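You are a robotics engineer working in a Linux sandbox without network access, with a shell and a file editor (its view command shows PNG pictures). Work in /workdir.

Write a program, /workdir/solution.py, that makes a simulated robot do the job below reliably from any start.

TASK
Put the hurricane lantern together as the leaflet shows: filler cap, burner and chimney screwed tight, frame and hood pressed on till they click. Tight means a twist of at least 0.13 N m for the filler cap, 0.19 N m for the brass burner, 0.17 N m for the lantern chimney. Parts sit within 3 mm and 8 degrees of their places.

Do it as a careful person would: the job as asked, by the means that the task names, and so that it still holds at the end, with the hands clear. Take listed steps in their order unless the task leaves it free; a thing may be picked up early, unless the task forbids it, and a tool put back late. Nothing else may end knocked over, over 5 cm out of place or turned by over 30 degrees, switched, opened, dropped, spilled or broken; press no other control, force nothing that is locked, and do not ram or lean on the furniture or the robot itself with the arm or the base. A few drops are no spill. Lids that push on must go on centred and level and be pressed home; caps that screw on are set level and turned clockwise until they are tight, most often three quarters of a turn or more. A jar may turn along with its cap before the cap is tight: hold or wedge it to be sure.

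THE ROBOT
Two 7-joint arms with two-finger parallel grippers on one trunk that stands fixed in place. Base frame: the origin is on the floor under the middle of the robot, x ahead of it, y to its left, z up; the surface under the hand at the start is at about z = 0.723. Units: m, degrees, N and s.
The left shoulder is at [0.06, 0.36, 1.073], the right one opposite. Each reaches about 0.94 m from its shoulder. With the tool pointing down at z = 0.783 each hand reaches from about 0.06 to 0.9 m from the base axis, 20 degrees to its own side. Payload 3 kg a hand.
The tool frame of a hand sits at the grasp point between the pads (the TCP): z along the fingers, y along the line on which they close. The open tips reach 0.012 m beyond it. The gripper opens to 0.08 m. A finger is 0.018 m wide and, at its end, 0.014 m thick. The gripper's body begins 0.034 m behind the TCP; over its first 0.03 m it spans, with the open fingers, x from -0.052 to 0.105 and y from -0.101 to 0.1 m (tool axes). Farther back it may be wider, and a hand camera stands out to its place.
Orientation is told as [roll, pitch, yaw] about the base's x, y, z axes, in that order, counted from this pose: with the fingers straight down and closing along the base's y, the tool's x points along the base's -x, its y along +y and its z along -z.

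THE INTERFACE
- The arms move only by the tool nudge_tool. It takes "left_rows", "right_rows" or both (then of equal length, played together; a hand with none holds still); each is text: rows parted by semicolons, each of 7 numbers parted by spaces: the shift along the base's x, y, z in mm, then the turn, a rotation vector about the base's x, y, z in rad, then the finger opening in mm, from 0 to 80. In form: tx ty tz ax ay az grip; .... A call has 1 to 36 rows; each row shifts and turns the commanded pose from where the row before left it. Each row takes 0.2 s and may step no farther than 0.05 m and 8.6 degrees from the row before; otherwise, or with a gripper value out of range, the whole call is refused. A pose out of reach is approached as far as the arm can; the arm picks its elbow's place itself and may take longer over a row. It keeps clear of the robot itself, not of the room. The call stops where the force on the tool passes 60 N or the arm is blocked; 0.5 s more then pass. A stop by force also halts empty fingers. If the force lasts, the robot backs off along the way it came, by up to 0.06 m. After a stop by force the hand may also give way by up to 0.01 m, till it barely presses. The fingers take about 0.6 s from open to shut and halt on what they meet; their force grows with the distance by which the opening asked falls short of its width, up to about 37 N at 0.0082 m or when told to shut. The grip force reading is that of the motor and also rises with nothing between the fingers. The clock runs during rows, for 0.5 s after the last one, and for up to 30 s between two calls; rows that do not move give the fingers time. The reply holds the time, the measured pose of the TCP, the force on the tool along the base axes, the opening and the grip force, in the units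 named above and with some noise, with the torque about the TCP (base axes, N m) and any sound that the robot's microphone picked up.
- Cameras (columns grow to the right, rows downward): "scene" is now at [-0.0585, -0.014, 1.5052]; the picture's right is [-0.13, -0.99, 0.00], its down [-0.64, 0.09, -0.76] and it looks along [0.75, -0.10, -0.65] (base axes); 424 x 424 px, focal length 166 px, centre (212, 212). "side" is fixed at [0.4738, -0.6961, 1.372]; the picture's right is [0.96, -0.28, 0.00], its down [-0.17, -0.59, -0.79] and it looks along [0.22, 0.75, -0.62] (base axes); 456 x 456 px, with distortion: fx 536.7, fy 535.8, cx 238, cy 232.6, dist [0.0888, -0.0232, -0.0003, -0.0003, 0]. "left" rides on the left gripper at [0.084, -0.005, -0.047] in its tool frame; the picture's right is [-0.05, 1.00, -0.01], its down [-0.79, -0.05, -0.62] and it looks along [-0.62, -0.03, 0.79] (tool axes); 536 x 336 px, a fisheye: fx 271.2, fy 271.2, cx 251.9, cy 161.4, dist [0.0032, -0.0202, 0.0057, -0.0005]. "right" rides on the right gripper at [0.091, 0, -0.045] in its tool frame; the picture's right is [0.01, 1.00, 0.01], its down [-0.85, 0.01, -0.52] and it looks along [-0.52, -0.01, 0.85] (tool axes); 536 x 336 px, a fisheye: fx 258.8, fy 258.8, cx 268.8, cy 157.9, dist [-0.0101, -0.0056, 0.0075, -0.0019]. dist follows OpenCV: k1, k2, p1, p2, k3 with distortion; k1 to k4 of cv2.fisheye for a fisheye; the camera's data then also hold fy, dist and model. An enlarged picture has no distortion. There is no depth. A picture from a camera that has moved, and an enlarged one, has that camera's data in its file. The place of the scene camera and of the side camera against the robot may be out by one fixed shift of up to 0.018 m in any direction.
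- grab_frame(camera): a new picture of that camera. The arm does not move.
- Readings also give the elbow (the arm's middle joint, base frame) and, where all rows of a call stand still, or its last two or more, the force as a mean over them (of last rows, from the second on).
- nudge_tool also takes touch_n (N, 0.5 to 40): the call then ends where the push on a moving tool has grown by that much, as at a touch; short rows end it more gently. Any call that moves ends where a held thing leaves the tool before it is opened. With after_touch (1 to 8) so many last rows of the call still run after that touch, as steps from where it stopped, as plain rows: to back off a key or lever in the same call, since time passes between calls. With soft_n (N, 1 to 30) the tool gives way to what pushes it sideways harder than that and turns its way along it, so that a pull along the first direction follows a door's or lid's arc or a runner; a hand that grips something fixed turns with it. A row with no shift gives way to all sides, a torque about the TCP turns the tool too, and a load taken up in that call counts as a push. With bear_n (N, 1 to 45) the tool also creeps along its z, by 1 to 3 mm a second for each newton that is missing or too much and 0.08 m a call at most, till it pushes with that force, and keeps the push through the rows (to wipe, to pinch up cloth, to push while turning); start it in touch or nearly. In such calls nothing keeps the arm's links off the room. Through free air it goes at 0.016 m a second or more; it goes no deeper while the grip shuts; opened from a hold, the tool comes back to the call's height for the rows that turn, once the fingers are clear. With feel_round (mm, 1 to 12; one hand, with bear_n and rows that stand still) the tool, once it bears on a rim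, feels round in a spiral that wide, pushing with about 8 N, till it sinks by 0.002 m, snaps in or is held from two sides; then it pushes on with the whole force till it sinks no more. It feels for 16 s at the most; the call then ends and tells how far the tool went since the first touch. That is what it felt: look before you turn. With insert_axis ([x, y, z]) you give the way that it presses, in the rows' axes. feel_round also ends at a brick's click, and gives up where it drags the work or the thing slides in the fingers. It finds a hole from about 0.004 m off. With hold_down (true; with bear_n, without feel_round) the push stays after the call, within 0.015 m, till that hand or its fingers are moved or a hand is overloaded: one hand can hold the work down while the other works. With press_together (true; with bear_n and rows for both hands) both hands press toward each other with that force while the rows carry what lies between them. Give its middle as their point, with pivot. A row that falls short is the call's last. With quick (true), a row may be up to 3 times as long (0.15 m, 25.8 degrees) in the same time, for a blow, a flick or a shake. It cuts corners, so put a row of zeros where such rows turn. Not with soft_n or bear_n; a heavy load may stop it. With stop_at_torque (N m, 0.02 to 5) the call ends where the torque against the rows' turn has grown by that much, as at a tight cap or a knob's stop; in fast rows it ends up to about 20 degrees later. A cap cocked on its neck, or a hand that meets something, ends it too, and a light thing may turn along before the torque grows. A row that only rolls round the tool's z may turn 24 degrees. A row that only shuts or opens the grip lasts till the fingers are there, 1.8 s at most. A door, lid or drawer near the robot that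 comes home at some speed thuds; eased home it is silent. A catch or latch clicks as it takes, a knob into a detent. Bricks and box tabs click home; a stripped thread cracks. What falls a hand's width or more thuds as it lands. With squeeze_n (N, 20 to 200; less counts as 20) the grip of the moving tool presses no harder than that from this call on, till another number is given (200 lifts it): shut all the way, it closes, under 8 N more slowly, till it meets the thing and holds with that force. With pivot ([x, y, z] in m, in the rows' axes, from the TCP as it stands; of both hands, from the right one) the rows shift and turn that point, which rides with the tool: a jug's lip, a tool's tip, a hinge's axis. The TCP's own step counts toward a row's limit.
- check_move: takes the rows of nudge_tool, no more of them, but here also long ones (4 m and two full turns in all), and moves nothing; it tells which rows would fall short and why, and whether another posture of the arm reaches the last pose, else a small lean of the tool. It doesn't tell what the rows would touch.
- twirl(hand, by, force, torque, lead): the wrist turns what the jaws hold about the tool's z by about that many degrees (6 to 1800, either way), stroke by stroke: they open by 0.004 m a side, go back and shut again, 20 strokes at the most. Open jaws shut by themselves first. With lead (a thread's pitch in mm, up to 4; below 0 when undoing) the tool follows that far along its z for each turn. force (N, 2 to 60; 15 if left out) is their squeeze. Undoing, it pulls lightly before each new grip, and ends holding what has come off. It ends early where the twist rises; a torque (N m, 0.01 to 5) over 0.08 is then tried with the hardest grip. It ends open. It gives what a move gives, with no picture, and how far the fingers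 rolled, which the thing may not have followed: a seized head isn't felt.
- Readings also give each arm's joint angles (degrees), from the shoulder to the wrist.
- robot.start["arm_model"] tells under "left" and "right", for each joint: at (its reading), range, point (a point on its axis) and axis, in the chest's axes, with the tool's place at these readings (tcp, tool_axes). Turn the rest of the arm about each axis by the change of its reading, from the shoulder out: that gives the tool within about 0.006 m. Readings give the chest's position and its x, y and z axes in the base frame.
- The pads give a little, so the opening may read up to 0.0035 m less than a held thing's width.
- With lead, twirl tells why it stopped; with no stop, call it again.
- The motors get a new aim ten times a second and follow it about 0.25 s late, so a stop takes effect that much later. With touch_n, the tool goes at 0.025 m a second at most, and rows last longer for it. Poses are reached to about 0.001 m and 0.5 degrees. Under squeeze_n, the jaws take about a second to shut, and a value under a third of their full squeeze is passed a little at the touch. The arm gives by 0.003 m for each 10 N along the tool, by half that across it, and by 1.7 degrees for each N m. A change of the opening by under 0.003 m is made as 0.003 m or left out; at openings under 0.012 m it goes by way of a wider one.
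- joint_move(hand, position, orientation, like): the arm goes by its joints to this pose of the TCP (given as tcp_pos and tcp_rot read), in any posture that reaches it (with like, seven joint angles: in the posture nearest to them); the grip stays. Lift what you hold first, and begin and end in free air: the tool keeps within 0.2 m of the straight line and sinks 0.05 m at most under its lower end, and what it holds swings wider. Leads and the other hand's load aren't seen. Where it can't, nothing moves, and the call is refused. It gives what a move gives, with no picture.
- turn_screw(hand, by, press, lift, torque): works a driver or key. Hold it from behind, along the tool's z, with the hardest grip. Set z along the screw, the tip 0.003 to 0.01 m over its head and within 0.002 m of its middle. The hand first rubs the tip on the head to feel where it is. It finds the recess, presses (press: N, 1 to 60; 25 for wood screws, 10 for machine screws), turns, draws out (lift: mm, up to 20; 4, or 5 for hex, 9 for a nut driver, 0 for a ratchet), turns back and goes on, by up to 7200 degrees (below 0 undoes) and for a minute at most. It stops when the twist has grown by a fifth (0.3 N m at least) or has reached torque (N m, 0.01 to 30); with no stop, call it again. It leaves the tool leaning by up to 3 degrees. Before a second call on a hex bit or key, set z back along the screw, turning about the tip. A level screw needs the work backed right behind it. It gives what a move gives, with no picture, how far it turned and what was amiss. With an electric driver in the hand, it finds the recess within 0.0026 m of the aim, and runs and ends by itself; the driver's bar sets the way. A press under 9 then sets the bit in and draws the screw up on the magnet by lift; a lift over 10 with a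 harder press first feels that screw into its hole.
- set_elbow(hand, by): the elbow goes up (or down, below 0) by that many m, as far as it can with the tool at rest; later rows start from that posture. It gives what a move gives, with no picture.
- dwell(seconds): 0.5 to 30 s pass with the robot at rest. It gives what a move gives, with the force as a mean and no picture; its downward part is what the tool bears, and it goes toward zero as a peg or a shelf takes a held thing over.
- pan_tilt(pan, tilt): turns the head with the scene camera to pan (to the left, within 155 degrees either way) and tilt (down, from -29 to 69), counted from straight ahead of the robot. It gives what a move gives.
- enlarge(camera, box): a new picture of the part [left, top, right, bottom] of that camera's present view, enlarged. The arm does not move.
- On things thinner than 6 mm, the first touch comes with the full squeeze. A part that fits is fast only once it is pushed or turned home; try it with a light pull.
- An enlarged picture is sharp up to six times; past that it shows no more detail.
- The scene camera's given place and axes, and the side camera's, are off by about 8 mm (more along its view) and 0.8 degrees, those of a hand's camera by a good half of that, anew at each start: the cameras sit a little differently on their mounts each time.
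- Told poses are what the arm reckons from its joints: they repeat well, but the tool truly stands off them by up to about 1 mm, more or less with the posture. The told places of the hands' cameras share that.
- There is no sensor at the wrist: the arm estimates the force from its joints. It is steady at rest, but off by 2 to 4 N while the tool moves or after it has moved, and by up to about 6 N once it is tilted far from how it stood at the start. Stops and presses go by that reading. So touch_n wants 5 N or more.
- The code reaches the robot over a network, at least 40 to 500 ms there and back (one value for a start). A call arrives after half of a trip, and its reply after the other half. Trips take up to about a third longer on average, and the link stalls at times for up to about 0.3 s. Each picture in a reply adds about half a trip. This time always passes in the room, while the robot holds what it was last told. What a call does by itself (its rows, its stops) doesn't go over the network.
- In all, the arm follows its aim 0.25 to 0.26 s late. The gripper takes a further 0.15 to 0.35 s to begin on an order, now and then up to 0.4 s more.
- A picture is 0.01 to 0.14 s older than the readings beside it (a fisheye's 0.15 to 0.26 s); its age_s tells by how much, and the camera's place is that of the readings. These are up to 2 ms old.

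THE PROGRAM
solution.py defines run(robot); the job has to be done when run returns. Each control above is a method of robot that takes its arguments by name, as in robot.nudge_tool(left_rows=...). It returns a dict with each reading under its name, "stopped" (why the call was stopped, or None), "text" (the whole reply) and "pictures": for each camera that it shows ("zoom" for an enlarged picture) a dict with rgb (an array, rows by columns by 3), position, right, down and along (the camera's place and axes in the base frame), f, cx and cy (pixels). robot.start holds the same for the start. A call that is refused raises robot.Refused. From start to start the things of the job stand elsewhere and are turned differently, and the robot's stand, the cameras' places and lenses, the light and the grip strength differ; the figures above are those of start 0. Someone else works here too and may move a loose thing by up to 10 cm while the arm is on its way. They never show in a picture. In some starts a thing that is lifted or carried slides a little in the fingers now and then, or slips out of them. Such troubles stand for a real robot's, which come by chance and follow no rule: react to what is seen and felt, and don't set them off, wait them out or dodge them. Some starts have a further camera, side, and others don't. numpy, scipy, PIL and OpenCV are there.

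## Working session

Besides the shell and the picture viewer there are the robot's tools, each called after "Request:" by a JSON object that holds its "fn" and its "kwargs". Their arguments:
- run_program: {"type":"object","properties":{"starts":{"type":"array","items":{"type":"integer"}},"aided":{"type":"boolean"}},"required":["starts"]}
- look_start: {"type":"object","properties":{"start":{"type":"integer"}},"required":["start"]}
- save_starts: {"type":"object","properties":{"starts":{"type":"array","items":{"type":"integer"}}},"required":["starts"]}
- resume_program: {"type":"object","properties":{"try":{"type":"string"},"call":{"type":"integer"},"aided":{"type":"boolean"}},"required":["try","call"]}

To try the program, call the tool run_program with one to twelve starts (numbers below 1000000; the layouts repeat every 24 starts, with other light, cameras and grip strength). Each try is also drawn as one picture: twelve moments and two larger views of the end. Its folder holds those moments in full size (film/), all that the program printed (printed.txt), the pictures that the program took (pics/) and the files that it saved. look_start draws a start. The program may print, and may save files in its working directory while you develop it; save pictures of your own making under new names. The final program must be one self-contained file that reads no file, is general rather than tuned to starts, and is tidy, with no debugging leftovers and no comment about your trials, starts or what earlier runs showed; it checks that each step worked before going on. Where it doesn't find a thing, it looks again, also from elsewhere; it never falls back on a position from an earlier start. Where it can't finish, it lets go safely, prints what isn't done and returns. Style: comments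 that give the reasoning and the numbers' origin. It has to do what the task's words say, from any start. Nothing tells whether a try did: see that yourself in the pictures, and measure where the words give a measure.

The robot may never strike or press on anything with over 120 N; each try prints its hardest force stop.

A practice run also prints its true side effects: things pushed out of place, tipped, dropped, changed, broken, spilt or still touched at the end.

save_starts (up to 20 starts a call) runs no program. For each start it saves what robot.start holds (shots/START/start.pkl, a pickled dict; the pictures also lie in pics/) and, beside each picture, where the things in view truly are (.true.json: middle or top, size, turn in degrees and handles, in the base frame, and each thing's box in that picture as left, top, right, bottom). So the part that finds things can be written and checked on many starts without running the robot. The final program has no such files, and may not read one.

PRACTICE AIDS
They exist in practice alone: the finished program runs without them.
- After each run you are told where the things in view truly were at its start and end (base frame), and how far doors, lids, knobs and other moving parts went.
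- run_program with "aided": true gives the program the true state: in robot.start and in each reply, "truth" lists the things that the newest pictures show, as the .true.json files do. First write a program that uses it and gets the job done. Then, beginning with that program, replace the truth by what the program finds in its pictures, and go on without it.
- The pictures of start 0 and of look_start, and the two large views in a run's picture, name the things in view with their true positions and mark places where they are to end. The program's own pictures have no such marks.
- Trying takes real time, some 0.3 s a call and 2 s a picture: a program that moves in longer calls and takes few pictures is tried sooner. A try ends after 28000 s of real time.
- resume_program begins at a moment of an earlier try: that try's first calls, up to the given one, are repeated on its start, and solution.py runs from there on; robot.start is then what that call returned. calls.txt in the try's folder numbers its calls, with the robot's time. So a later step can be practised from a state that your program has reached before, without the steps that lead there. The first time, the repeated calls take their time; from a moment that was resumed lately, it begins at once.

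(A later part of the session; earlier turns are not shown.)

```bash
cd /workdir; cat src/g_handling.py
```

```text
# --------------------------------------------------------------------------------------
# Handling: choosing a grasp, picking a part up and lowering it into its seat.
# --------------------------------------------------------------------------------------

TOUCH = 6  # N, just over what the force reading wanders by on the move
EMPTY = 0.4  # shut jaws read 0; with the guard's wire sunk into their pads, about 1
# Where to try again if a part stops on a rim. The seats leave 0.5 to 1.4 mm of play.
HOPS = [0 * X] + [radius * about(Z, turn) @ X for radius, turns in (
    (0.9, (0, 180, 60, 240, 120, 300)), (1.7, (0, 180, 35, 215, 145, 325, 90, 270))) for turn in turns]


# An arm, its grip, the tool's pose in the part's axes, and where the part goes: to its seat, or aside.
Plan = collections.namedtuple("Plan", "cost arm grip grasp goal aside")
BLOCKED = 100  # the cost of a hand that would stand 4 mm deep in something
HARD = 70  # more than the longest way to right a part costs


def cheapest(plans):
    return min(plans, key=lambda plan: plan.cost)


@contextlib.contextmanager
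def supposing(thing, pose):
    """For planning: as if a thing stood at that pose, or (None) were not there."""
    thing.pose, pose = pose, thing.pose
    yield
    thing.pose = pose


def gaps(spots, points):
    """How far each spot is from the nearest of the points, seen from above; more than 120 mm makes no odds."""
    return np.minimum(cKDTree(points[:, :2]).query(spots[:, :2], distance_upper_bound=120)[0], 120)


def awkwardness(arm, tools):
    """Other things being equal, the fingers point down and the camera is on the robot's side."""
    return [angle_between(tool.axis, -Z) / 60 + (wrap(heading(tool.R[:, 1]) - 90 - arm.bearing(tool.p)) / 130) ** 2
            for tool in tools]


class Fitter(Bench):
    def __init__(self, robot):
        super().__init__(robot)
        self.spot = None  # where the lantern is to be built
        self.origin = self.grip = None  # where the part in the hand was taken from, and how
        self.stray = 0 * X  # how far off the lantern's axis the next part's mate has come to rest

    # ---- planning

    def grasp_costs(self, arm, part, grip, pose):
        """The tool poses of a grip on a part that stands so, and their costs by azimuth and lean."""
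        tools = [pose @ grip.grasp(*way) for way in itertools.product(part.azimuths, grip.leans)]
        costs = self.relief(part).costs(arm, tools, grip.opening) + awkwardness(arm, tools)
        return tools, costs.reshape(len(part.azimuths), -1)

    def plan(self, part, goal, arms):
        """The arm and the grasp that suit both where a part is and where it is to go, and the goal
        turned about its axis as suits them. Only for the tank does that turn matter."""
        turns, plans = wrap(part.azimuths - part.azimuths[:, None]), []
        for arm, (rank, grip) in itertools.product(arms, enumerate(part.grips)):
            taking, leaving = (self.grasp_costs(arm, part, grip, pose)[1]
                               for pose in (part.pose, goal.moved(grip.short * Z)))
            costs = taking[:, None] + leaving + abs(turns[..., None]) / 25 * (part is self.lantern)
            take, leave, lean = np.unravel_index(costs.argmin(), costs.shape)
            plans.append(Plan(costs.min() + 8 * rank + 0.3 * (arm is not self.arm), arm, grip,
                              grip.grasp(part.azimuths[take], grip.leans[lean]),
                              goal @ Pose(R=about(Z, turns[take, leave])), aside=False))
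        return cheapest(plans)

    def free_spots(self, part):
        """A few spots apart on the felt, and how bad each is: cramped, or hard to reach from above."""
        spots = self.felt(part.shape.extent + 20)
        costs = 20 * ramp(gaps(spots, self.clutter(part)) - part.shape.extent, 60, 0) ** 2
        costs += (np.maximum(np.min([arm.distance(spots) for arm in self.arms], 0) - 700, 0) / 25) ** 2
        costs += 30 * (gaps(spots, part.middle[None]) < 60) * (not part.fallen)  # else it is moved for nothing
        for _ in range(6):
            spot = spots[costs.argmin()]
            yield spot, costs.min()
            costs = costs + BLOCKED * (gaps(spots, spot[None]) < 60)

    def rightings(self, part, arms):
        """Ways to leave a part at the origin. The hand leans one way to take it and the other way to let it go,
        so that it then drops to the most upright rest that it can."""
        for arm, grip in itertools.product(arms, part.usable_grips):
            hand = hand_points(grip.opening)
            for lean, taking in zip(grip.leans, self.grasp_costs(arm, part, grip, part.pose)[1].T):
                grasp = grip.grasp(part.azimuths[taking.argmin()], lean)
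                for end_lean in range(-60, 90, 5) if taking.min() < BLOCKED else ():
                    R = about(grip.PIVOT, end_lean) @ DOWN @ grasp.R.T
                    goal = Pose(part.shape.rest(R), R)
                    fall = max(0, 1 - (goal @ grasp)(hand)[:, 2].min())  # if the hand meets the felt first
                    rest = part.rest_from(goal.tilt)
                    wish = (rest - part.rests[0]) / 4 + abs(goal.tilt - rest) / 6 + (fall / 8) ** 2
                    yield Plan(taking.min() + wish, arm, grip, grasp, goal.moved(fall * Z), aside=True)

    def plan_aside(self, part, arms):
        """The best way to set a part down on free felt, for a better grasp or out of the way."""
        places, cramped = zip(*((Pose(spot, about(Z, yaw)), cost)
                                for spot, cost in self.free_spots(part) for yaw in range(0, 360, 20)))
        relief, best = self.relief(part), Plan(BLOCKED, *[None] * 5)
        for way in sorted(self.rightings(part, arms), key=lambda way: way.cost):
            if way.cost + min(cramped) > best.cost - 2:
                break
            goals = [place @ way.goal for place in places]
            tools = [goal @ way.grasp for goal in goals]
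            costs = way.cost + relief.costs(way.arm, tools, way.grip.opening) + awkwardness(way.arm, tools) + cramped
            for k in costs.argsort()[:12]:
                if costs[k] < best.cost - 2:
                    best = cheapest([best, way._replace(cost=costs[k] + self.sequel(part, goals[k]), goal=goals[k])])
        return best

    def sequel(self, part, goal):
        """How much worse than usual the next grasp will be, if a part is let go there."""
        with supposing(part, part.settled(goal, self.board.pose.p[2])):
            if part.fallen:
                cost = min(self.grasp_costs(arm, part, grip, part.pose)[1].min()
                           for arm in self.arms for grip in part.spare_grips[:1])
            else:
                cost = self.plan_direct(part, self.arms).cost
        return np.clip(cost - 15, 0, 30)

    def plan_direct(self, part, arms):
        """Held by one side, a part is let go with a finger close to what it goes over: no fault of the grasp."""
        return self.plan(part, self.seat(part, part.entry if part.off_axis else part.lowered), arms)

    def next_plan(self, part, arms):
        """Straight to its seat, unless a part has fallen or cannot go there in any grasp that it now allows."""
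        direct = self.plan_direct(part, arms)
        if direct.cost < BLOCKED / 2 and not part.fallen:
            return direct
        return cheapest([direct._replace(cost=max(direct.cost, HARD)), self.plan_aside(part, arms)])

    def gettable(self, part):
        return any(way.cost < HARD - 15 for way in self.rightings(part, self.arms))

    def obstacle(self, part):
        """The nearest thing that can be carried off and without which a hand could get at the part."""
        things = [thing for thing in self.standing(part) if thing is not self.stands and thing.grips]
        for thing in sorted(things, key=lambda thing: gaps(part.middle[None], thing.cloud)[0])[:3]:
            with supposing(thing, None):
                if self.gettable(part):
                    return thing

    def plan_shove(self, part):
        """The arm, the pose of its shut fingers and the way to push a part to where a hand can get at it.
        Along its axis is best, since it does not roll then."""
        cloud, before, after = part.cloud, self.relief(), self.relief(part)
        level = max(cloud[:, 2].min() + 2.5, cloud[:, 2].max() - 40)  # low, but with the palm over the part
        ways = sorted((about(Z, turn) @ X for turn in range(0, 360, 20)),
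                      key=lambda way: way[0] / 4 - abs(way @ part.pose.axis))
        for length, way, arm in itertools.product((40, 80, 120), ways, self.arms):
            if after.depths(np.linspace(cloud + 8 * way, cloud + length * way, 8))[0].max() > 3:
                continue
            tip = np.r_[(part.middle - (((part.middle - cloud) @ way).max() + 20) * way)[:2], level]
            stances = [DOWN, tool_axes(arm.bearing(tip), 42), *(tool_axes(yaw, 25) for yaw in range(-120, 121, 40))]
            tools = [Pose(tip - TIP * R[:, 2], R @ about(Z, turn)) for R in stances for turn in range(0, 360, 30)]
            tools = [tool.moved(abs(tool.R[2, :2]) @ FINGER[0][1][:2] * Z) for tool in tools]  # by its low corner
            costs = before.costs(arm, tools, 0) + awkwardness(arm, tools)
            costs += after.costs(arm, [tool.moved((length + 8) * way) for tool in tools], 0)
            with supposing(part, part.pose.moved(length * way)):
                if costs.min() < 20 and self.gettable(part):
                    return arm, tools[costs.argmin()], length * way

    def seat(self, part, height):
        """Over the part's seat, with its foot at this height over the tank's."""
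        return self.lantern.pose @ Pose([*part.seat.p[:2], height])

    def felt(self, margin):
        half = self.board.shape.cloud.max(0) - margin
        return self.board.pose(grid(np.arange(-half[0], half[0], 6), np.arange(-half[1], half[1], 6), [0]))

    def clutter(self, but):
        return np.vstack([thing.cloud for thing in self.standing(but)])

    def choose_spot(self):
        """Where to build: on the felt, near enough for one hand to work on it from straight above and for
        the other to reach it, and where the growing lantern bars the way to no part."""
        radius = self.lantern.shape.radius
        spots = self.felt(radius + 6)
        # With the fingers straight down, a hand reaches 790 mm from its shoulder.
        near, far = np.sort([arm.distance(spots) for arm in self.arms], 0)
        costs = (np.maximum(near - 720, 0) / 25) ** 2 + (np.maximum(far - 760, 0) / 60) ** 2
        costs += 30 * ramp(gaps(spots, self.clutter(self.lantern)) - radius, 30, 0) ** 4
        top = self.lantern.shape.height
        for part in self.loose:
            options = []
            for arm, grip in itertools.product(self.arms, part.usable_grips) if part.pose else ():
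                with supposing(self.lantern, None):
                    tools, own = self.grasp_costs(arm, part, grip, part.pose)
                best = own.argsort(None)[:25]
                tools = [tools[k] for k in best]
                bulks = arm.bulk(tools, arm.solve(tools)[0], hand_points(grip.opening))
                for cost, bulk in zip(own.flat[best], bulks):
                    if cost < min(own.min() + 10, HARD):
                        room = gaps(spots, bulk[bulk[:, 2] < spots[0, 2] + top + 8]) - radius
                        options.append(cost + 10 * ramp(room, 20, -20) ** 2 + 20 * part.handled * (room < 12))
            costs += np.min(options, 0) if options else 0
            top = max(top, part.seat.p[2] + part.shape.height)
        spot = spots[costs.argmin()]
        # The filler neck faces the robot, and the frame will stand across the way that the hands come.
        return Pose(spot, about(Z, np.mean([arm.bearing(spot) for arm in self.arms]) - 90))

    # ---- picking up

    def pick(self, part, plan):
        if not plan.cost < BLOCKED:
            raise Trouble("no hand can get at it")
        arm, self.grip, grasp = plan.arm, plan.grip, plan.grasp
        arm.opening = self.grip.opening
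        tool = part.pose @ grasp
        self.travel(tool.moved((part.cloud[:, 2].max() + TIP + 10 - tool.p[2]) * Z))
        # A last look: someone may have moved the part, and the arm's error differs with its posture.
        view = arm.look(part.middle, part.shape.extent + 12).past(*self.standing(part))
        found = fit(part.shape, [view], part.pose, shift=0.6, tilt=0.3)
        if found.support < (0.3 if part.propped else 0.5) * part.clarity or found.pose.gap(part.pose)[0] > 3:
            raise Trouble("it has been moved")
        part.pose, tool = found.pose, found.pose @ grasp
        arm.move(tool.moved((arm.aim.p[2] - tool.p[2]) * Z))
        tool = tool.moved(-self.grip.feel * Z)
        if arm.move(tool, step=4, touch_n=TOUCH):
            if arm.pose.p[2] > tool.p[2] + 7:
                raise Trouble("the fingers met something on the way down to it")
            arm.shift(0.4 * Z)
        elif self.grip.feel:  # off its stand, the plate would show the finger its hole's edge
            arm.shift(1.2 * Z)
        arm.move(jaws=0, squeeze_n=part.squeeze)
        self.load, self.hold, self.origin = part, arm.pose.inverse() @ part.pose, part.pose
        self.hold.p[1] = grasp.inverse().p[1]  # the fingers centre it
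        part.handled = True
        self.check_grip()
        arm.shift((8 if part is self.lantern else 20) * Z)
        self.check_hold()

    def check_grip(self):
        """The pads give, so the opening may read up to 3.5 mm under the part's width."""
        if not max(EMPTY, self.grip.width - 3.5) < self.arm.width < self.grip.width + 3:
            raise Trouble("it is not in the fingers as it should be")

    def check_hold(self):
        """Measures how the part sits in the fingers: much as it was taken, unless it has slid."""
        self.check_grip()
        arm, shape = self.arm, self.load.shape
        guess = arm.pose @ self.hold
        views = [arm.look(guess(shape.middle), shape.extent + 12)]
        # Each account of it has to fit the picture so much better as it is farther fetched.
        accounts = [(fit(shape, views, guess.moved(-slide * Z), shift=(0.5, 0.5, 0.5 + slide / 4), tilt=1.5),
                     1.07 if slide else 1.0) for slide in (0, 3, 6, 9)]

        def best():
            return max(accounts, key=lambda account: account[0].support / account[1])[0].pose

        accounts.append((fit(shape, views, best(), blurs=(6, *WIDE), shift=4, tilt=10), 1.13))
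        self.hold = arm.pose.inverse() @ best()

    @property
    def carried(self):
        return Thing(self.load.shape, self.arm.pose @ self.hold)

    # ---- putting down

    def release(self, way=25 * Z):
        self.load.pose = self.carried.pose
        self.arm.ease(jaws=max(self.grip.opening, self.arm.width + 8))
        self.load = None
        self.arm.shift(way, step=8)

    def set_down(self, pose):
        """The fingers then back out along their own line, in case the part has toppled against them."""
        self.travel(pose.moved(8 * Z) @ self.hold.inverse())
        self.arm.shift(-11 * Z, step=2, touch_n=TOUCH + 2)
        self.release(5 * Z - 30 * self.arm.pose.axis)

    def over_seat(self, R, height, hop=0 * X):
        """The tool's pose that holds the part over its seat, turned so and with its foot at this height."""
        foot, aside = self.seat(self.load, height).p, self.lantern.pose.R @ self.stray + hop
        if self.load.name == "frame":  # its pins keep to the sockets, while its collar leans to find the globe
            R, aside = swing(Z, COLLAR * Z + aside + hop / 2) @ R, hop / 2
        return Pose(foot + aside, R) @ self.hold.inverse()

    def lower(self, R, hop, again=True):
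        """Takes aim and lowers the part in the hand till it touches. Tells how much too soon that was."""
        arm, part = self.arm, self.load
        self.check_hold()
        view = arm.look(self.seat(part, part.seat.p[2]).p, 80).past(self.carried)
        if len(Match(view, self.lantern.shape, self.lantern.pose, 1.0, 0).points) > 40:  # a level hand sees past it
            with contextlib.suppress(Trouble if again else ()):  # a thread that has caught lifts the lantern
                self.follow_lantern([view], shift=0.7)
        lowered = part.lowered + self.grip.short
        arm.move(self.over_seat(R, part.entry + 3, hop))
        arm.move(self.over_seat(R, lowered - (0 if part.off_axis else 2.5), hop), step=2, touch_n=TOUCH)
        return self.carried.pose.p[2] - self.seat(part, lowered).p[2]

    def insert(self, part, R):
        """Lowers the part in the hand, turned so, till it is in its seat or can fall there."""
        self.travel(self.over_seat(R, part.entry + 12))
        stops, stands = [], []
        for hop in HOPS:
            stops.append(self.lower(R, hop, again=bool(stops)))
            if stops[-1] < part.snag / 2 + 0.6:  # a touch tends to be felt that much early
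                break
            stands.append(self.lantern.pose.p[:2])
            if np.linalg.norm(stands[-1] - stands[0]) > 6:
                raise Trouble("it pushes the lantern about")
            self.arm.move(self.over_seat(R, part.entry + 4, hop))
        else:
            if not (part.twist or part.off_axis):  # these may yet drop in as they are turned or let go
                raise Trouble("it does not go in")
            self.lower(R, HOPS[np.argmax(np.array(stops) < min(stops) + 1)])
        self.release()

    def move_tank(self):
        """Brings the tank to the spot to build on. From far off, a hand can only draw it nearer, and
        needs a second go to turn it."""
        self.spot = self.spot or self.choose_spot()
        tank, spot = self.lantern, self.spot
        for _ in range(4):
            distance, angle = tank.pose.gap(spot)
            if distance < 12 and angle < 18:
                return
            self.take_over(self.plan(tank, spot, self.arms).arm)
            plan = self.plan(tank, spot, [self.arm])
            self.pick(tank, plan)
            self.set_down(plan.goal)
            tank.pose = plan.goal
            self.measure_lantern()
        raise Trouble("it does not stay where it is put")

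    def take_over(self, arm, newest=None):
        """Each arm errs in its own way, so it measures the lantern for itself."""
        self.use(arm)
        if self.measured_by is not arm:
            self.measure_lantern(newest)

    def size_up(self, part, planner):
        """A plan that rests on a close look by the arm that is to carry it out."""
        plan = planner(part, self.arms)
        self.take_over(plan.arm if plan.cost < BLOCKED else self.nearer_arm(part.middle))
        self.locate(part)
        return planner(part, [self.arm])

    def put_aside(self, part, plan):
        self.pick(part, plan)
        self.set_down(plan.goal)
        part.pose = part.settled(plan.goal, self.board.pose.p[2])

    def clear_away(self, thing):
        if thing is self.lantern:
            self.spot = None
            self.move_tank()
        else:
            self.put_aside(thing, self.size_up(thing, self.plan_aside))

    def shove(self, part, arm, tool, way):
        self.use(arm)
        arm.opening = 0
        self.travel(tool.moved(20 * Z))
        if not arm.move(tool, tool.moved(way + 8 * unit(way)), step=3, touch_n=2 * TOUCH):
            part.pose = part.pose.moved(way)
        arm.shift(20 * Z - 3 * unit(way))

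    def put_on(self, part):
        if not part.pose:
            raise Trouble("it is nowhere to be seen")
        for other in self.loose[:0:-1]:  # whatever has fallen on the lantern comes off first
            if other.pose and np.hypot(*self.lantern.pose.local(other.middle)[:2]) < self.lantern.shape.radius:
                self.clear_away(other)
        for _ in range(6):  # from upside down, it takes two or three goes to right a part
            plan = self.size_up(part, self.next_plan)
            if plan.cost >= HARD and self.next_plan(part, self.arms).cost < plan.cost - 1:
                continue  # it is for the other arm
            hard = plan.cost >= HARD and not self.gettable(part)
            if hard and (push := self.plan_shove(part)):
                self.shove(part, *push)
            elif hard and (obstacle := self.obstacle(part)):
                self.clear_away(obstacle)
            elif plan.aside:
                self.put_aside(part, plan)
            else:
                self.pick(part, plan)
                return self.insert(part, plan.goal.R)
        raise Trouble("it cannot be got into a good grasp")

    def let_go(self):
        """Puts back what is still in the hand, and draws the hand up."""
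        arm = self.arm
        if self.load and arm.width > EMPTY:
            try:
                arm.shift(10 * Z)
                self.set_down(self.origin)
            except Trouble:  # then down where it is
                if self.load:
                    drop = self.carried.cloud[:, 2].min() - self.board.pose.p[2]
                    self.load = None
                    arm.shift(-drop * Z, touch_n=TOUCH + 2)
        self.load = None
        arm.ease(jaws=arm.width + 8)
        arm.shift(30 * Z)
```

```bash
cd /workdir; cat src/h_job.py; cat dev/t19.py; cat /tmp/o1; ps aux | grep t19 | head
```

```text
# --------------------------------------------------------------------------------------
# The job: each part in the leaflet's order is put on, made fast and checked.
# --------------------------------------------------------------------------------------

STROKE = 106  # degrees that the fingers can turn round the burner without meeting the filler cap
PITCH = 2.0
ATTEMPTS = 6


class Job(Fitter):
    def __init__(self, robot):
        super().__init__(robot)
        self.placed = []  # each part that is on, with the lantern's shape and stray before it
        self.mishaps = collections.Counter()

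    def upright_tool(self, part, height, turn=0.0):
        """Fingertips at this height on the part's axis, closing along the line of the sockets.
        Of the two ways round, this is the one nearer the middle of the wrist's range, 40 degrees clockwise."""
        yaw, easiest = heading(self.lantern.pose.R[:, 1]), self.arm.bearing(self.lantern.pose.p) - 40
        return Pose(self.seat(part, height + TIP).p, tool_axes(easiest + wrap(2 * (yaw - easiest)) / 2 + turn))

    def screw(self, part):
        """Turns the part clockwise, stroke by stroke, till it bears more than the twist asked for.
        The hand bears down meanwhile, so that the felt holds the tank. That slips at 0.015 to 0.02 N m
        for each newton, which also spares the thread; but from 15 to 23 N on the pads may slide down.
        Where they are too slippery for the torque reading to prove it, the felt is the gauge: a thread
        that has swung the pressed-down lantern round three times is tight."""
        self.take_over(self.nearer_arm(self.lantern.middle), part)
        arm, push, margin, gave, swings = self.arm, 19, 0.11, False, 0
        lowest = self.upright_tool(part, part.seat.p[2] + 2.5).p[2]
        for stroke in range(50):  # the longest thread takes 13 full ones
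            foot = max(part.seat.p[2], part.lowered - stroke * PITCH * STROKE / 360)
            start = self.upright_tool(part, foot + part.turn_grip.height, STROKE / 2)
            arm.opening = part.turn_grip.width + 10
            if gave or not stroke:
                self.travel(start.moved(25 * Z))
            arm.move(start @ Pose(R=about(Z, arm.rolled(start))), start, turn=22, jaws=0, squeeze_n=200)
            if abs(arm.width + 0.7 - part.turn_grip.width) > 2.8:
                raise Trouble("it is not on its neck")
            unloaded, untwisted, borne = arm.force, arm.twist, 0
            while borne < 3:  # in a short, slow roll the torque reading seldom wanders by over 0.1 N m
                arm.press(push, unloaded)
                if not arm.roll(8, 1.6, stop_at_torque=part.twist + margin):
                    break
                borne += 1
            tight, grown = borne == 3, max(arm.twist - untwisted, 0)
            if not (borne or gave or grown > 0.1):  # in a whole stroke it wanders more, so this stop proves nothing
                arm.roll(STROKE - arm.rolled(start), 9, stop_at_torque=0.21 - grown / 2)
            rubbed = arm.pose.p[2] < lowest  # fingertips that have slid onto the lantern feign a tight thread
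            arm.ease(jaws=part.turn_grip.width + 10)
            swung = self.follow_swing(Thing(part.shape, self.seat(part, foot))) > 3
            gave = rubbed or swung
            swings += swung and not rubbed
            if tight or gave:
                arm.shift(25 * Z, step=8)
            if (tight and not rubbed) or swings == 3:
                return
            if gave:
                push, margin = max(push - 4, 9) if rubbed else push + 3, max(margin - 0.02, 0.04)
                self.measure_lantern(part)
        raise Trouble("it does not get tight")

    def follow_swing(self, turned):
        """Finds how far the lantern has gone round, clockwise, with a part that was turned on it."""
        view = self.arm.look(self.lantern.middle, 90).past(turned)
        before = self.lantern.pose
        swung = [before.turned(about(Z, -turn), turned.pose.p) for turn in range(-9, STROKE + 9, 3)]
        self.lantern.pose = likeliest(self.lantern.shape, [view], swung)
        self.follow_lantern([view], shift=(3, 3, FIXED))
        return wrap(heading(before.R[:, 0]) - heading(self.lantern.pose.R[:, 0]))

    def press_home(self, part):
        """Presses on the part's top with the fingertips, ever harder, till it has clicked."""
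        self.take_over(self.nearer_arm(self.lantern.middle), part)
        arm = self.arm
        arm.opening = 20 if part.name == "frame" else 0  # on both sides of the collar, or on the knob
        start = self.upright_tool(part, part.lowered + part.shape.height + 8)
        self.travel(start.moved(10 * Z))
        arm.move(start)
        unloaded = arm.force
        if not arm.shift(-18 * Z, step=2, touch_n=TOUCH):
            raise Trouble("it is not on its seat")
        for push in range(12, 53, 8):  # a push fit takes 42 N at the most
            if not self.link.clicks:
                arm.press(push, unloaded, rounds=2)
        arm.move(arm.pose, start.moved(15 * Z))
        if not self.link.clicks:
            raise Trouble("it does not click")

    def coax(self, part):
        """The plate and the guard fall the last of their way, out of the fingers' reach, and may catch
        on one side. That side is pushed: the plate's down, the guard's inward, off the plate's rim."""
        self.take_over(self.nearer_arm(self.lantern.middle), part)
        arm, inward = self.arm, unit(part.pose.axis * [1, 1, 0])
        edge = part.pose(2 * part.shape.middle) - part.shape.radius * swing(Z, part.pose.axis) @ inward
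        if part.name == "guard":  # it drops in after 3 mm, and would meet the globe after 8
            first, last = edge - 13 * inward - 6 * Z, edge - 3.8 * inward - 6 * Z
        else:
            first, last = edge + 3 * inward + 5 * Z, np.r_[(edge + 3 * inward)[:2], self.seat(part, 0).p[2]]
            last[2] += part.seat.p[2] + part.shape.height
        tools = [Pose(first - TIP * R[:, 2], R) for turn in (0, 180) for lean in (0, 8)
                 for R in [tool_axes(heading(inward) + turn, lean)]]
        arm.opening = 0
        self.travel(tools[np.argmin(self.relief(part).costs(arm, tools, 0) + awkwardness(arm, tools))])
        arm.shift(last - first, step=1, touch_n=TOUCH)
        arm.shift(first - last, step=2)

    def inspect(self, part, leeway=2.0):
        """Looks for the part on the lantern, from two sides. Tells whether it is "home" (or no more than
        leeway over it), "askew" or "missing"."""
        views = [view.past(*self.standing(part)) for view in self.measure_lantern(part)]
        home, top = self.lantern.pose @ part.seat, 2 * part.shape.middle  # its top shows best
        found = max((fit(part.shape, views, home.moved(high * Z), tilt=3) for high in (0, 5, 12)),
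                    key=lambda found: found.support)
        *aside, high = found.pose(top) - home(top)
        if found.support < 0.55 * part.clarity or high < -3:  # what lies that deep is the part under it
            return "missing"
        part.pose = found.pose
        return "home" if high < leeway and np.hypot(*aside) < 2.7 and found.pose.tilt < 5 else "askew"

    def add(self, part):
        """Puts a part on, unless an earlier attempt has done so, makes it fast and checks that it is home."""
        to_go = part.lowered - part.seat.p[2] if part.twist or part.clicks else 0
        state = self.inspect(part, 2.0 + to_go) if part.handled else "missing"
        if state == "missing" or (state == "askew" and not part.off_axis):
            self.link.clicks = 0
            self.put_on(part)
        if part.twist:
            self.screw(part)
        if part.clicks and not self.link.clicks:
            self.press_home(part)
        state = self.inspect(part)
        for _ in range(4):
            if state == "askew" and part.off_axis:
                self.coax(part)
                state = self.inspect(part)
        if state != "home":
            raise Trouble(f"it is {state}")
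        self.adopt(part)

    def adopt(self, part):
        """From now on the part counts as part of the lantern."""
        lantern = self.lantern
        self.placed.append((part, lantern.shape, self.stray))
        lantern.shape = lantern.shape.joined(part.shape, part.seat, firmly=part.twist or part.clicks)
        self.loose.remove(part)
        self.stray = lantern.pose.local(part.middle) * [1, 1, 0] * (part.name in ("cone", "plate", "globe", "guard"))
        if part.name == "cap":  # it leaves no room for a finger on its side of the neck
            lantern.azimuths = lantern.azimuths[abs(wrap(2 * lantern.azimuths)) > 60]
        if part.name == "burner":  # it covers the neck, so the tank is now carried by its tube
            lantern.grips = [Grip(1.0, part.seat.p[2] + part.grips[0].height, part.grips[0].width)]
        if part.name == "cone":
            lantern.grips = []

    def recheck(self):
        """Till the frame is on, a mishap may knock off the guard, the globe or the plate. Each proves those under it."""
        while self.placed and self.placed[-1][0].name in ("guard", "globe", "plate"):
            part, self.lantern.shape, self.stray = self.placed.pop()
            self.loose.insert(0, part)
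            if self.inspect(part) == "home":
                return self.adopt(part)

    def advance(self):
        """The next step. The tank may have swung round with the cap or the burner."""
        if self.loose[0].name in ("cap", "burner", "wick") and not self.loose[0].handled:
            self.move_tank()
        self.add(self.loose[0])

    def persist(self, name):
        """Tries the next step till it works. After a mishap: let go, and look the table over afresh."""
        for attempt in range(ATTEMPTS - self.mishaps[name]):
            try:
                if attempt:
                    self.let_go()
                if not self.board:
                    self.set_up(SURVEYS[attempt % 2])
                elif attempt:
                    views = self.survey(SURVEYS[(attempt - 1) % 2])
                    self.recheck()
                    self.find_parts(views)
                return self.advance()
            except Trouble as trouble:
                self.mishaps[name] += 1
                print(f"{self.load.name if self.load else name}: {trouble}")
        raise Trouble(name)

    def assemble(self):
        while self.loose:
            self.persist(self.loose[0].name)


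def run(robot):
    job = Job(robot)
    try:
        job.assemble()
        print("The lantern is together.")
    except Trouble:
        print("Not put on:", ", ".join(part.name for part in job.loose))
    for _ in range(3):
        try:
            job.let_go()
            return job.park(job.arm)
        except Trouble as trouble:
            print(f"drawing the hands back: {trouble}")
# find_parts on the first survey of each run: t19.py k n
from lib import *
import types
D=[d for d in sorted(glob.glob('/workdir/runs/0[2-9][0-9]_*')) if glob.glob(d+'/ck_burner.pkl') and glob.glob(d+'/ck_cap.pkl') and d.split('/')[-1]>(sys.argv+['027'])[3]]
for d in D[int(sys.argv[1])::int(sys.argv[2])]:
    run=d.split('/')[-1]; j=ckpt(run,'burner'); S=load(run)[:16]; T=S[-1]['truth']
    sc=float(re.search(r'<< calibrate .*\] (\S+)',open(d+'/log.txt').read())[1])
    j.lantern,*j.loose=make_parts(sc)
    with open(d+'/fits.pkl','rb') as f:
        for _ in range(4):
            x=pickle.load(f)
            if x['who']=='calibrate': j.lantern.pose=Pose(*x['pose'])
    V=[mkview(s,j.arms[s['cam']=='right'].mount) for s in S]; t=time.time(); j.find_parts(V)
    e={p.name:(999 if not p.pose else np.linalg.norm(p.middle-1000*np.array(T[p.name]['centre'])),p.pose and abs(p.pose.tilt-T[p.name]['tilt'])) for p in j.loose}
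    print(run[1:3]+':'+run[9:],'%.0fs'%(time.time()-t),*['%s %.0f/%.0f'%(k,v[0],v[1] or 0) for k,v in e.items() if v[0]>5 or v[1]>10],end=' | ',flush=True)
40:100 19s | 40:101 21s | 40:102 26s | 40:103 18s | 40:104 18s | 40:105 19s | agent    17974  0.0  0.0   7696  3224 ?        S    15:45   0:00 timeout 500 python3 t19.py 0 1 040
agent    18038  0.0  0.0   4320  2664 ?        S    15:48   0:00 grep t19
```

```bash
cd /workdir; cat dev/dbg.py; grep -n -i "globe" runs/040_start104/printed.txt | head -50
```

```text
import pickle, time, sys, traceback, io, base64, zlib
np.set_printoptions(precision=2,suppress=True,linewidth=200)
NAMES={'tank':'lantern tank','cap':'filler cap','burner':'brass burner','wick':'wick holder','cone':'burner cone','plate':'globe plate','globe':'glass globe','guard':'wire guard','frame':'lantern frame','chimney':'lantern chimney','hood':'lantern hood'}
TRUTH={}; SPENT={}; LOG=open('log.txt','w'); NCALL=[0]; JOB=[None]; T0=time.time(); RESUME=None; STOP_AFTER=None
def log(*a): print(*a,file=LOG,flush=True)
def tstr(*ns): return ' | '.join(f"T:{n} {[round(v*1000) for v in t['centre']]} y{t['yaw']:.0f} t{t['tilt']} z{[round(v*1000) for v in t['foot_top_z']]}" for n in ns for t in [TRUTH.get(NAMES[n])] if t)
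def who(k=2):
    o=[]; f=sys._getframe(k)
    while f:
        n=f.f_code.co_name
        if n[0] not in '_<' and n not in('call','play','move','shift','fit_lantern','follow_lantern'): o.append(n)
        f=f.f_back
    return o
_call=Link.call
def _dcall(self,name,**k):
    if not TRUTH: TRUTH.update({t['name']:t for t in self.robot.start.get('truth',[])})
    NCALL[0]+=1
    t0=time.time(); r=_call(self,name,**k); t0=time.time()-t0; SPENT[name]=SPENT.get(name,0)+t0
    TRUTH.update({t['name']:t for t in r.get('truth',[])})
    if name not in('enlarge','grab_frame'):
        extra=[l for l in r['text'].split('\n') if not re.match(r'(t:|stops so far|hardest press|left_|right_|chest|head pan|left joints|right joints)',l)]
        hs=[k['hand']] if 'hand' in k else [h for h in('left','right') if h+'_rows' in k]
        o={a:b for a,b in k.items() if not a.endswith('rows') and a!='hand'}
        s=' '.join(f"{h[0]} {np.array(r[h+'_tcp_pos'])*1000} {np.array(r[h+'_tcp_rot'])} F{np.array(r[h+'_wrist_force'])} Mz{r[h+'_wrist_torque'][2]} w{1000*r[h+'_gripper_width']:.1f}" for h in hs if h+'_tcp_pos' in r)
        with open('joints.pkl','ab') as f: [pickle.dump((NCALL[0],who()[0],h,r[h+'_tcp_pos'],r[h+'_tcp_rot'],r[h+'_joint angles']),f) for h in hs if h+'_tcp_pos' in r]
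        log(f"  #{NCALL[0]} {who()[0]} t{r.get('t'):.0f}/{t0:.1f}",o or '',re.sub(r'\s+',' ',s),extra or '')
    elif 'heard' in r['text']: log('  heard in picture',re.findall('heard.*',r['text']))
    return r
Link.call=_dcall
_look=Arm.look; _vinit=View.__init__
def _dvinit(self,picture,*a):
    _vinit(self,picture,*a); self.picture=picture; self.n=NCALL[0]
View.__init__=_dvinit
def _dlook(self,point,radius,*a,**k):
    v=_look(self,point,radius,*a,**k)
    z=dict(v.picture); z['png']=cv2.imencode('.png',z.pop('rgb'))[1]; j=JOB[0]
    z.update(tag='/'.join(who()[:3]),part=j.loose[0].name if j.loose else '',cam=self.name,call=NCALL[0],tool=(self.pose.p,self.pose.R),width=self.width,mount=self.mount.error.copy(),
             boxes=[(b.pose.p,b.pose.R,b.low,b.high) for b in v.blockers],truth={n:TRUTH.get(m) for n,m in NAMES.items()},point=point)
    with open('shots.pkl','ab') as f: pickle.dump(z,f)
    return v
Arm.look=_dlook
_fit=fit
def _dfit(shape,views,guess,*a,**k):
    F=_fit(shape,views,guess,*a,**k); w=who(); j=JOB[0]
    if w[0]=='find_parts': return F
    n=next((p.name for p in [j.lantern,*j.loose] if p.shape is shape),'?'); t=TRUTH.get(NAMES.get(n)); e=''
    if t: e='err%s t%d'%(np.round(np.r_[F.pose(shape.middle*(n!='tank'))[:2],F.pose(shape.cloud)[:,2].min()]-1000*np.r_[t['centre'][:2],t['foot_top_z'][0]],1),t['tilt'])
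    log(' fit',w[0],n,np.round(F.pose.p,1),'d',np.round(F.pose.p-guess.p,1),'tilt %.1f'%F.pose.tilt,'' if shape.is_round else 'yaw %.1f'%heading(F.pose.R[:,0]),'sup %.2f'%F.support,e)
    with open('fits.pkl','ab') as f:
        pts=[]
        for v in views:
            P,_=shape.edges(F.pose.local(v.camera.p)/F.scale,max(1,shape.extent/20)); W=F.pose(P*F.scale); pts.append((v.n,np.float32(v.project(W[v.shows(W)]))))
        pickle.dump(dict(call=NCALL[0],who=w[0],name=n,pts=pts,sup=F.support,pose=(F.pose.p,F.pose.R),guess=(guess.p,guess.R)),f)
    return F
fit=_dfit
def trace(cls,name,show=lambda j,r,*a:''):
    f=getattr(cls,name)
    def _g(self,*a,**k):
        log('>>',name,*[p.name for p in a if hasattr(p,'name')],'(%.0fs)'%(time.time()-T0))
        try: r=f(self,*a,**k)
        except Trouble as e: log('!! TROUBLE',name,e,tstr(*[p.name for p in a if isinstance(p,Part)])); raise
        s=show(self,r,*a)
        if s: log('<<',name,s)
        return r
    setattr(cls,name,_g)
def _perr(p):
    t=TRUTH.get(NAMES[p.name])
    return '%s %s'%(p.name,'none' if not p.pose else '?' if not t else '%.0f t%.0f/%d'%(np.linalg.norm(p.middle-1000*np.array(t['centre'])),p.pose.tilt,t['tilt']))
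trace(Job,'find_parts',lambda j,r,*a:' | '.join(map(_perr,j.loose)))
trace(Job,'calibrate',lambda j,r,arm:'%s %.4f'%(arm.mount.error,r))
trace(Job,'choose_spot',lambda j,r:str(r.p))
def _plan(r): return 'x lean 0 cost 999' if not r.arm else '%s lean %.0f cost %.1f w%.0f %s'%(r.arm.name,angle_between(r.grasp.axis,-Z)*np.sign(-r.grasp.R[2,0]+1e-9),r.cost,r.grip.width,'ASIDE %s tilt %.0f'%(r.goal.p.round(),r.goal.tilt) if r.aside else '')
_pick=Job.pick
def _dpick(self,part,plan): log('<< plan',_plan(plan),'from tilt %.0f'%part.pose.tilt,tstr(part.name)); return _pick(self,part,plan)
Job.pick=_dpick
for _n in('locate','pick','insert','screw','press_home','let_go','survey','set_down','clear_away','shove'): trace(Job,_n)
trace(Job,'inspect',lambda j,r,p,*a:'%s high %s off %s tilt %.1f %s'%(p.name,r,np.round((p.pose or Pose()).p-(j.lantern.pose@p.seat).p,1),(p.pose or Pose()).tilt,tstr('tank',p.name)))
def checkpoint(name,job):
    G=globals(); robot=job.link.robot
    class P(pickle.Pickler):
        def persistent_id(s,o):
            if o is robot: return 'robot'
            if o is job.link.readings: return 'readings'
            if isinstance(o,type) and G.get(o.__name__) is o: return o.__name__
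        def reducer_override(s,o): return (Shape,(o.bodies,o.is_round,o.riders)) if isinstance(o,Shape) else NotImplemented
    with open(f'ck_{name}.pkl','wb') as f: P(f).dump((NCALL[0],TRUTH,job))
    log('CHECKPOINT',name,'call',NCALL[0])
def restore(robot):
    class U(pickle.Unpickler):
        def persistent_load(s,i): return robot if i=='robot' else robot.start if i=='readings' else globals()[i]
    NCALL[0],t,state=U(io.BytesIO(zlib.decompress(base64.b85decode(RESUME)))).load(); TRUTH.update(t); return state
class Halt(Exception): pass
_persist=Job.persist
def _dpersist(self,name):
    self.link.call('dwell',seconds=.5); checkpoint(name,self); _persist(self,name)
    if name==STOP_AFTER: raise Halt
Job.persist=_dpersist
_run=run; _jinit=Job.__init__
def _djinit(self,robot):
    JOB[0]=self
    if RESUME:
        self.__dict__.update(restore(robot).__dict__)
        fresh={p.name:p for p in make_parts(self.lantern.shape.radius/SHAPES['tank'].radius if len(self.loose)>2 else self.loose[0].shape.radius/SHAPES[self.loose[0].name].radius if self.loose else 1)}
        for p in [self.lantern,*self.loose]:
            for k,v in fresh[p.name].__dict__.items():
                if k not in p.__dict__ or (p is not self.lantern and k not in('pose','handled','mistaken')): setattr(p,k,v)
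        self.__dict__.setdefault('placed',[]); self.mishaps=collections.Counter()
    else: _jinit(self,robot)
Job.__init__=_djinit
def run(robot):
    try: _run(robot)
    except Halt: pass
    except Exception: log(traceback.format_exc()); print(traceback.format_exc()[-600:])
    log('END %.0fs'%(time.time()-T0),{k:round(v) for k,v in SPENT.items()}); print('calls',NCALL[0],'%.0fs'%(time.time()-T0))
1:globe: it does not go in
2:globe: stopped in row 15 (right hand): the held thing left the tool; the commanded pose is now the measured one
```

```bash
cd /workdir; awk '/CHECKPOINT globe/{f=1} f{print} /TROUBLE/{if(f)exit}' runs/040_start104/log.txt | grep -E "check_hold|plan|#[0-9]+ lower|>> " | cut -c1-190 | head -70; cat /tmp/o1
```

```text
>> locate globe (1396s)
>> pick globe (1404s)
<< plan right lean 0 cost 0.0 w51  from tilt 0 T:globe [705, -198, 758] y-87 t0 z[721, 796]
 fit check_hold globe [ 703.3 -197.2  740.5] d [0.  0.1 0.2] tilt 0.1  sup 0.39 err[-0.7 -0.2 -0.5] t0
 fit check_hold globe [ 704.1 -196.9  739.1] d [0.9 0.4 1.8] tilt 1.3  sup 0.33 err[-0.7  0.  -2.6] t0
 fit check_hold globe [ 705.3 -196.8  737.3] d [2.  0.5 3. ] tilt 2.3  sup 0.31 err[-0.2 -0.1 -4.9] t0
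 fit check_hold globe [ 705.3 -196.8  737.2] d [2.  0.5 5.9] tilt 2.3  sup 0.31 err[-0.2 -0.1 -5. ] t0
 fit check_hold globe [ 703.3 -197.1  740.5] d [ 0.   0.1 -0. ] tilt 0.1  sup 0.39 err[-0.6 -0.1 -0.6] t0
>> insert globe (1414s)
 fit check_hold globe [695.5  74.7 800.7] d [-0.3 -0.2 -0.1] tilt 0.2  sup 0.43 err[-1.4 -0.3 -0.4] t0
 fit check_hold globe [695.5  74.8 800.6] d [-0.3 -0.1  2.8] tilt 0.2  sup 0.43 err[-1.4 -0.2 -0.5] t0
 fit check_hold globe [696.2  75.1 798.3] d [0.3 0.2 3.5] tilt 0.7  sup 0.28 err[-1.2 -0.2 -3.1] t0
 fit check_hold globe [697.1  76.1 792.7] d [1.3 1.1 0.9] tilt 2.1  sup 0.21 err[-0.7  0.  -9.4] t0
 fit check_hold globe [692.4  73.8 802.1] d [-3.1 -0.9  1.4] tilt 7.7  sup 0.35 err[ 0.1  0.6 -2.9] t0
  #469 lower t943/1.5  r [696. 74.6 871.3] [ 0.2 0.3 33.5] F[ 0.1 -0.4 0.9] Mz-0.08 w50.6 
  #470 lower t945/3.9 {'touch_n': 6} r [696.9 74.4 867.2] [ 0.1 0.3 33.5] F[-0.4 -0.1 -0.9] Mz-0.08 w50.6 ["stopped in row 6 (right hand): the force on the tool changed by as much as was ask
 fit check_hold globe [695.2  74.3 793.1] d [-0.6 -0.1  0.3] tilt 0.7  sup 0.42 err[-1.4 -0.5 -0.3] t1
 fit check_hold globe [695.2  74.3 793.1] d [-0.6 -0.1  3.3] tilt 0.7  sup 0.42 err[-1.4 -0.5 -0.3] t1
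 fit check_hold globe [697.8  76.  788.5] d [2.  1.6 1.7] tilt 3.1  sup 0.25 err[-0.8 -0.3 -6.1] t1
 fit check_hold globe [696.4  74.9 785.3] d [0.7 0.4 1.5] tilt 0.5  sup 0.17 err[-0.8 -0.4 -8. ] t1
 fit check_hold globe [691.5  73.5 794.8] d [-3.7 -0.8  1.7] tilt 9.3  sup 0.35 err[ 0.3  0.3 -3.1] t1
  #474 lower t949/1.4  r [697.2 74.1 872.2] [ 0.3 -0.4 33.5] F[-0.7 -0.4 -0.8] Mz-0.1 w50.6 
  #475 lower t950/2.7 {'touch_n': 6} r [697.2 74.1 868. ] [ 0.3 -0.4 33.5] F[-0.2 -1.6 -0.2] Mz-0.18 w50.6 ["stopped in row 5 (right hand): the force on the tool changed by as much as was as
 fit check_hold globe [696.2  74.2 792.3] d [-0.7 -0.3 -0.4] tilt 0.7  sup 0.43 err[-1.4  0.3 -0.1] t1
 fit check_hold globe [696.2  74.3 792.2] d [-0.7 -0.3  2.5] tilt 0.8  sup 0.43 err[-1.3  0.3 -0.2] t1
 fit check_hold globe [697.7  75.3 789.3] d [0.8 0.7 2.6] tilt 1.4  sup 0.28 err[-1.1  0.8 -3.4] t1
 fit check_hold globe [697.7  75.2 784.2] d [0.8 0.6 0.5] tilt 1.3  sup 0.18 err[-0.8  0.5 -8.5] t1
 fit check_hold globe [693.   73.  793.8] d [-3.2 -1.3  1.5] tilt 8.6  sup 0.36 err[ 0.2  1.1 -2.6] t1
  #479 lower t954/1.6  r [695.8 74. 871.4] [ 0. -0.9 33.5] F[-0.7 -0.7 -0.4] Mz-0.18 w50.6 
  #480 lower t956/3.4 {'touch_n': 6} r [696.1 73.9 867.5] [-0.2 -1.1 33.5] F[ 0.3 -0.6 0.4] Mz-0.2 w50.6 ["stopped in row 5 (right hand): the force on the tool changed by as much as was aske
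 fit check_hold globe [695.7  74.5 793. ] d [0.4 0.  0.2] tilt 0.2  sup 0.43 err[-1.3 -0.4 -0.1] t0
 fit check_hold globe [695.8  74.5 793. ] d [0.4 0.1 3.2] tilt 0.2  sup 0.43 err[-1.3 -0.4 -0.1] t0
 fit check_hold globe [697.5  75.7 789.9] d [2.1 1.3 3.2] tilt 2.8  sup 0.28 err[-1.2 -0.  -4.5] t0
 fit check_hold globe [696.7  75.5 785.2] d [1.3 1.  1.4] tilt 2.2  sup 0.19 err[-1.5 -0.4 -9. ] t0
 fit check_hold globe [693.   73.7 794.3] d [-2.7 -0.8  1.3] tilt 6.6  sup 0.37 err[ 0.   0.3 -2.1] t0
  #484 lower t960/1.5  r [696.6 74.5 871.9] [-0.1 -1.1 33.5] F[0. 0.1 0. ] Mz-0.09 w50.6 
  #485 lower t962/4.5 {'touch_n': 6} r [697.2 74.7 867.3] [-0.2 -1.1 33.5] F[-0.6 0.2 -0.2] Mz-0.09 w50.6 ["stopped in row 6 (right hand): the force on the tool changed by as much as was ask
 fit check_hold globe [695.6  74.5 792.1] d [-1.1 -0.6 -0.2] tilt 0.9  sup 0.43 err[-0.9 -0.2 -0.3] t1
 fit check_hold globe [695.6  74.5 792.1] d [-1.  -0.6  2.7] tilt 0.9  sup 0.43 err[-0.9 -0.2 -0.4] t1
 fit check_hold globe [697.2  75.7 789.1] d [0.5 0.6 2.7] tilt 1.3  sup 0.28 err[-0.6  0.3 -3.6] t1
 fit check_hold globe [697.4  75.4 783.8] d [0.7 0.4 0.4] tilt 1.1  sup 0.19 err[-0.3  0.  -8.8] t1
 fit check_hold globe [693.   74.3 793.1] d [-2.5 -0.2  1. ] tilt 6.1  sup 0.35 err[-0.1  0.2 -2.1] t1
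  #489 lower t965/1.6  r [695.4 72.9 871.8] [ 0. -1.8 33.5] F[-0.6 -0.4 -0.2] Mz-0.1 w50.6 
  #490 lower t967/3.6 {'touch_n': 6} r [695.9 74.1 867. ] [ 0.1 -2.1 33.5] F[ 0.4 -0.6 -1.7] Mz-0.06 w50.6 ["stopped in row 6 (right hand): the force on the tool changed by as much as was as
 fit check_hold globe [695.5  73.7 793.3] d [ 0.2 -0.5 -0.1] tilt 1.0  sup 0.41 err[-1.1  0.2 -1.2] t1
 fit check_hold globe [695.9  74.3 793.2] d [0.5 0.1 2.8] tilt 0.5  sup 0.42 err[-1.4 -0.  -1.1] t1
 fit check_hold globe [697.3  74.9 790.6] d [2.  0.7 3.3] tilt 2.2  sup 0.28 err[-1.1  0.5 -4.5] t1
 fit check_hold globe [696.5  75.5 785.2] d [1.2 1.4 0.8] tilt 2.4  sup 0.18 err[ -1.2   0.1 -10.1] t1
 fit check_hold globe [693.9  73.5 793.9] d [-1.6 -0.3  0.6] tilt 4.7  sup 0.36 err[-0.2  0.7 -2.6] t1
  #494 lower t971/1.5  r [694.4 73.5 871.9] [ 0.6 -2.8 33.5] F[-0.7 -2.3 -1.4] Mz-0.11 w50.6 
  #495 lower t972/3.1 {'touch_n': 6} r [695. 73.9 868.7] [ 0.5 -2.8 33.5] F[-1.8 -0.1 -0.7] Mz0.0 w50.6 ["stopped in row 5 (right hand): the force on the tool changed by as much as was asked
 fit check_hold globe [694.2  75.4 792.5] d [-1.3  0.4  0.6] tilt 1.8  sup 0.40 err[-0.7  0.1 -0.4] t1
 fit check_hold globe [694.4  75.  792.5] d [-1.  -0.   3.6] tilt 1.2  sup 0.41 err[-0.8  0.2 -0.1] t1
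 fit check_hold globe [696.   76.7 789.6] d [0.6 1.7 3.7] tilt 1.8  sup 0.28 err[-0.4  0.6 -3.4] t1
 fit check_hold globe [696.1  75.9 786.1] d [0.7 0.9 3.2] tilt 1.8  sup 0.20 err[-0.1 -0.3 -6.8] t1
 fit check_hold globe [693.6  75.  792.7] d [-0.6 -0.4  0.2] tilt 3.1  sup 0.38 err[-0.4  0.3 -0.9] t1
  #499 lower t976/1.6  r [694.3 72.6 871.3] [-0.8 -4.1 33.6] F[-1.7 -1.2 -0.2] Mz-0.11 w50.6 
  #500 lower t978/3.6 {'touch_n': 6} r [695.3 72.9 867.1] [-0.7 -4. 33.6] F[-0.6 0.7 -0.3] Mz-0.17 w50.6 ["stopped in row 5 (right hand): the force on the tool changed by as much as was aske
 fit check_hold globe [695.5  73.3 793.3] d [-1.2 -0.7 -0.5] tilt 0.9  sup 0.41 err[ 0.   0.4 -0.2] t1
 fit check_hold globe [695.5  73.5 793.1] d [-1.1 -0.5  2.4] tilt 0.9  sup 0.41 err[ 0.1  0.4 -0.3] t1
 fit check_hold globe [696.9  74.3 791.1] d [0.3 0.3 3.3] tilt 1.0  sup 0.29 err[ 0.5  0.8 -2.4] t1
 fit check_hold globe [698.9  75.4 787.7] d [2.3 1.4 3. ] tilt 3.5  sup 0.21 err[ 1.   1.1 -7.1] t1
 fit check_hold globe [695.3  73.2 793.3] d [-0.2 -0.1  0.1] tilt 0.9  sup 0.41 err[-0.1  0.2 -0.2] t1
  #504 lower t981/1.5  r [696. 73.4 872.5] [-1.2 -4.8 33.6] F[-0.2 -0.1 -0.1] Mz-0.11 w50.6 
  #505 lower t983/3.7 {'touch_n': 6} r [696.6 74.2 868.4] [-1.1 -4.7 33.6] F[-0.3 -1.2 0.4] Mz-0.15 w50.6 ["stopped in row 6 (right hand): the force on the tool changed by as much as was ask
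 fit check_hold globe [696.5  74.  792. ] d [-1.1 -0.3  0. ] tilt 0.3  sup 0.43 err[-0.6  0.2 -1.2] t0
 fit check_hold globe [696.5  74.  792. ] d [-1.1 -0.3  3. ] tilt 0.3  sup 0.43 err[-0.5  0.2 -1.2] t0
 fit check_hold globe [697.8  75.3 789.2] d [0.2 1.  3.3] tilt 1.1  sup 0.29 err[ 0.2  0.9 -4.3] t0
 fit check_hold globe [699.1  75.9 787.4] d [1.5 1.7 4.4] tilt 2.8  sup 0.25 err[ 0.8  0.6 -7.1] t0
 fit check_hold globe [696.3  73.8 792.1] d [-0.2 -0.2  0.1] tilt 0.4  sup 0.45 err[-0.8  0.1 -1.1] t0
40:100 19s | 40:101 21s | 40:102 26s | 40:103 18s | 40:104 18s | 40:105 19s | 
```

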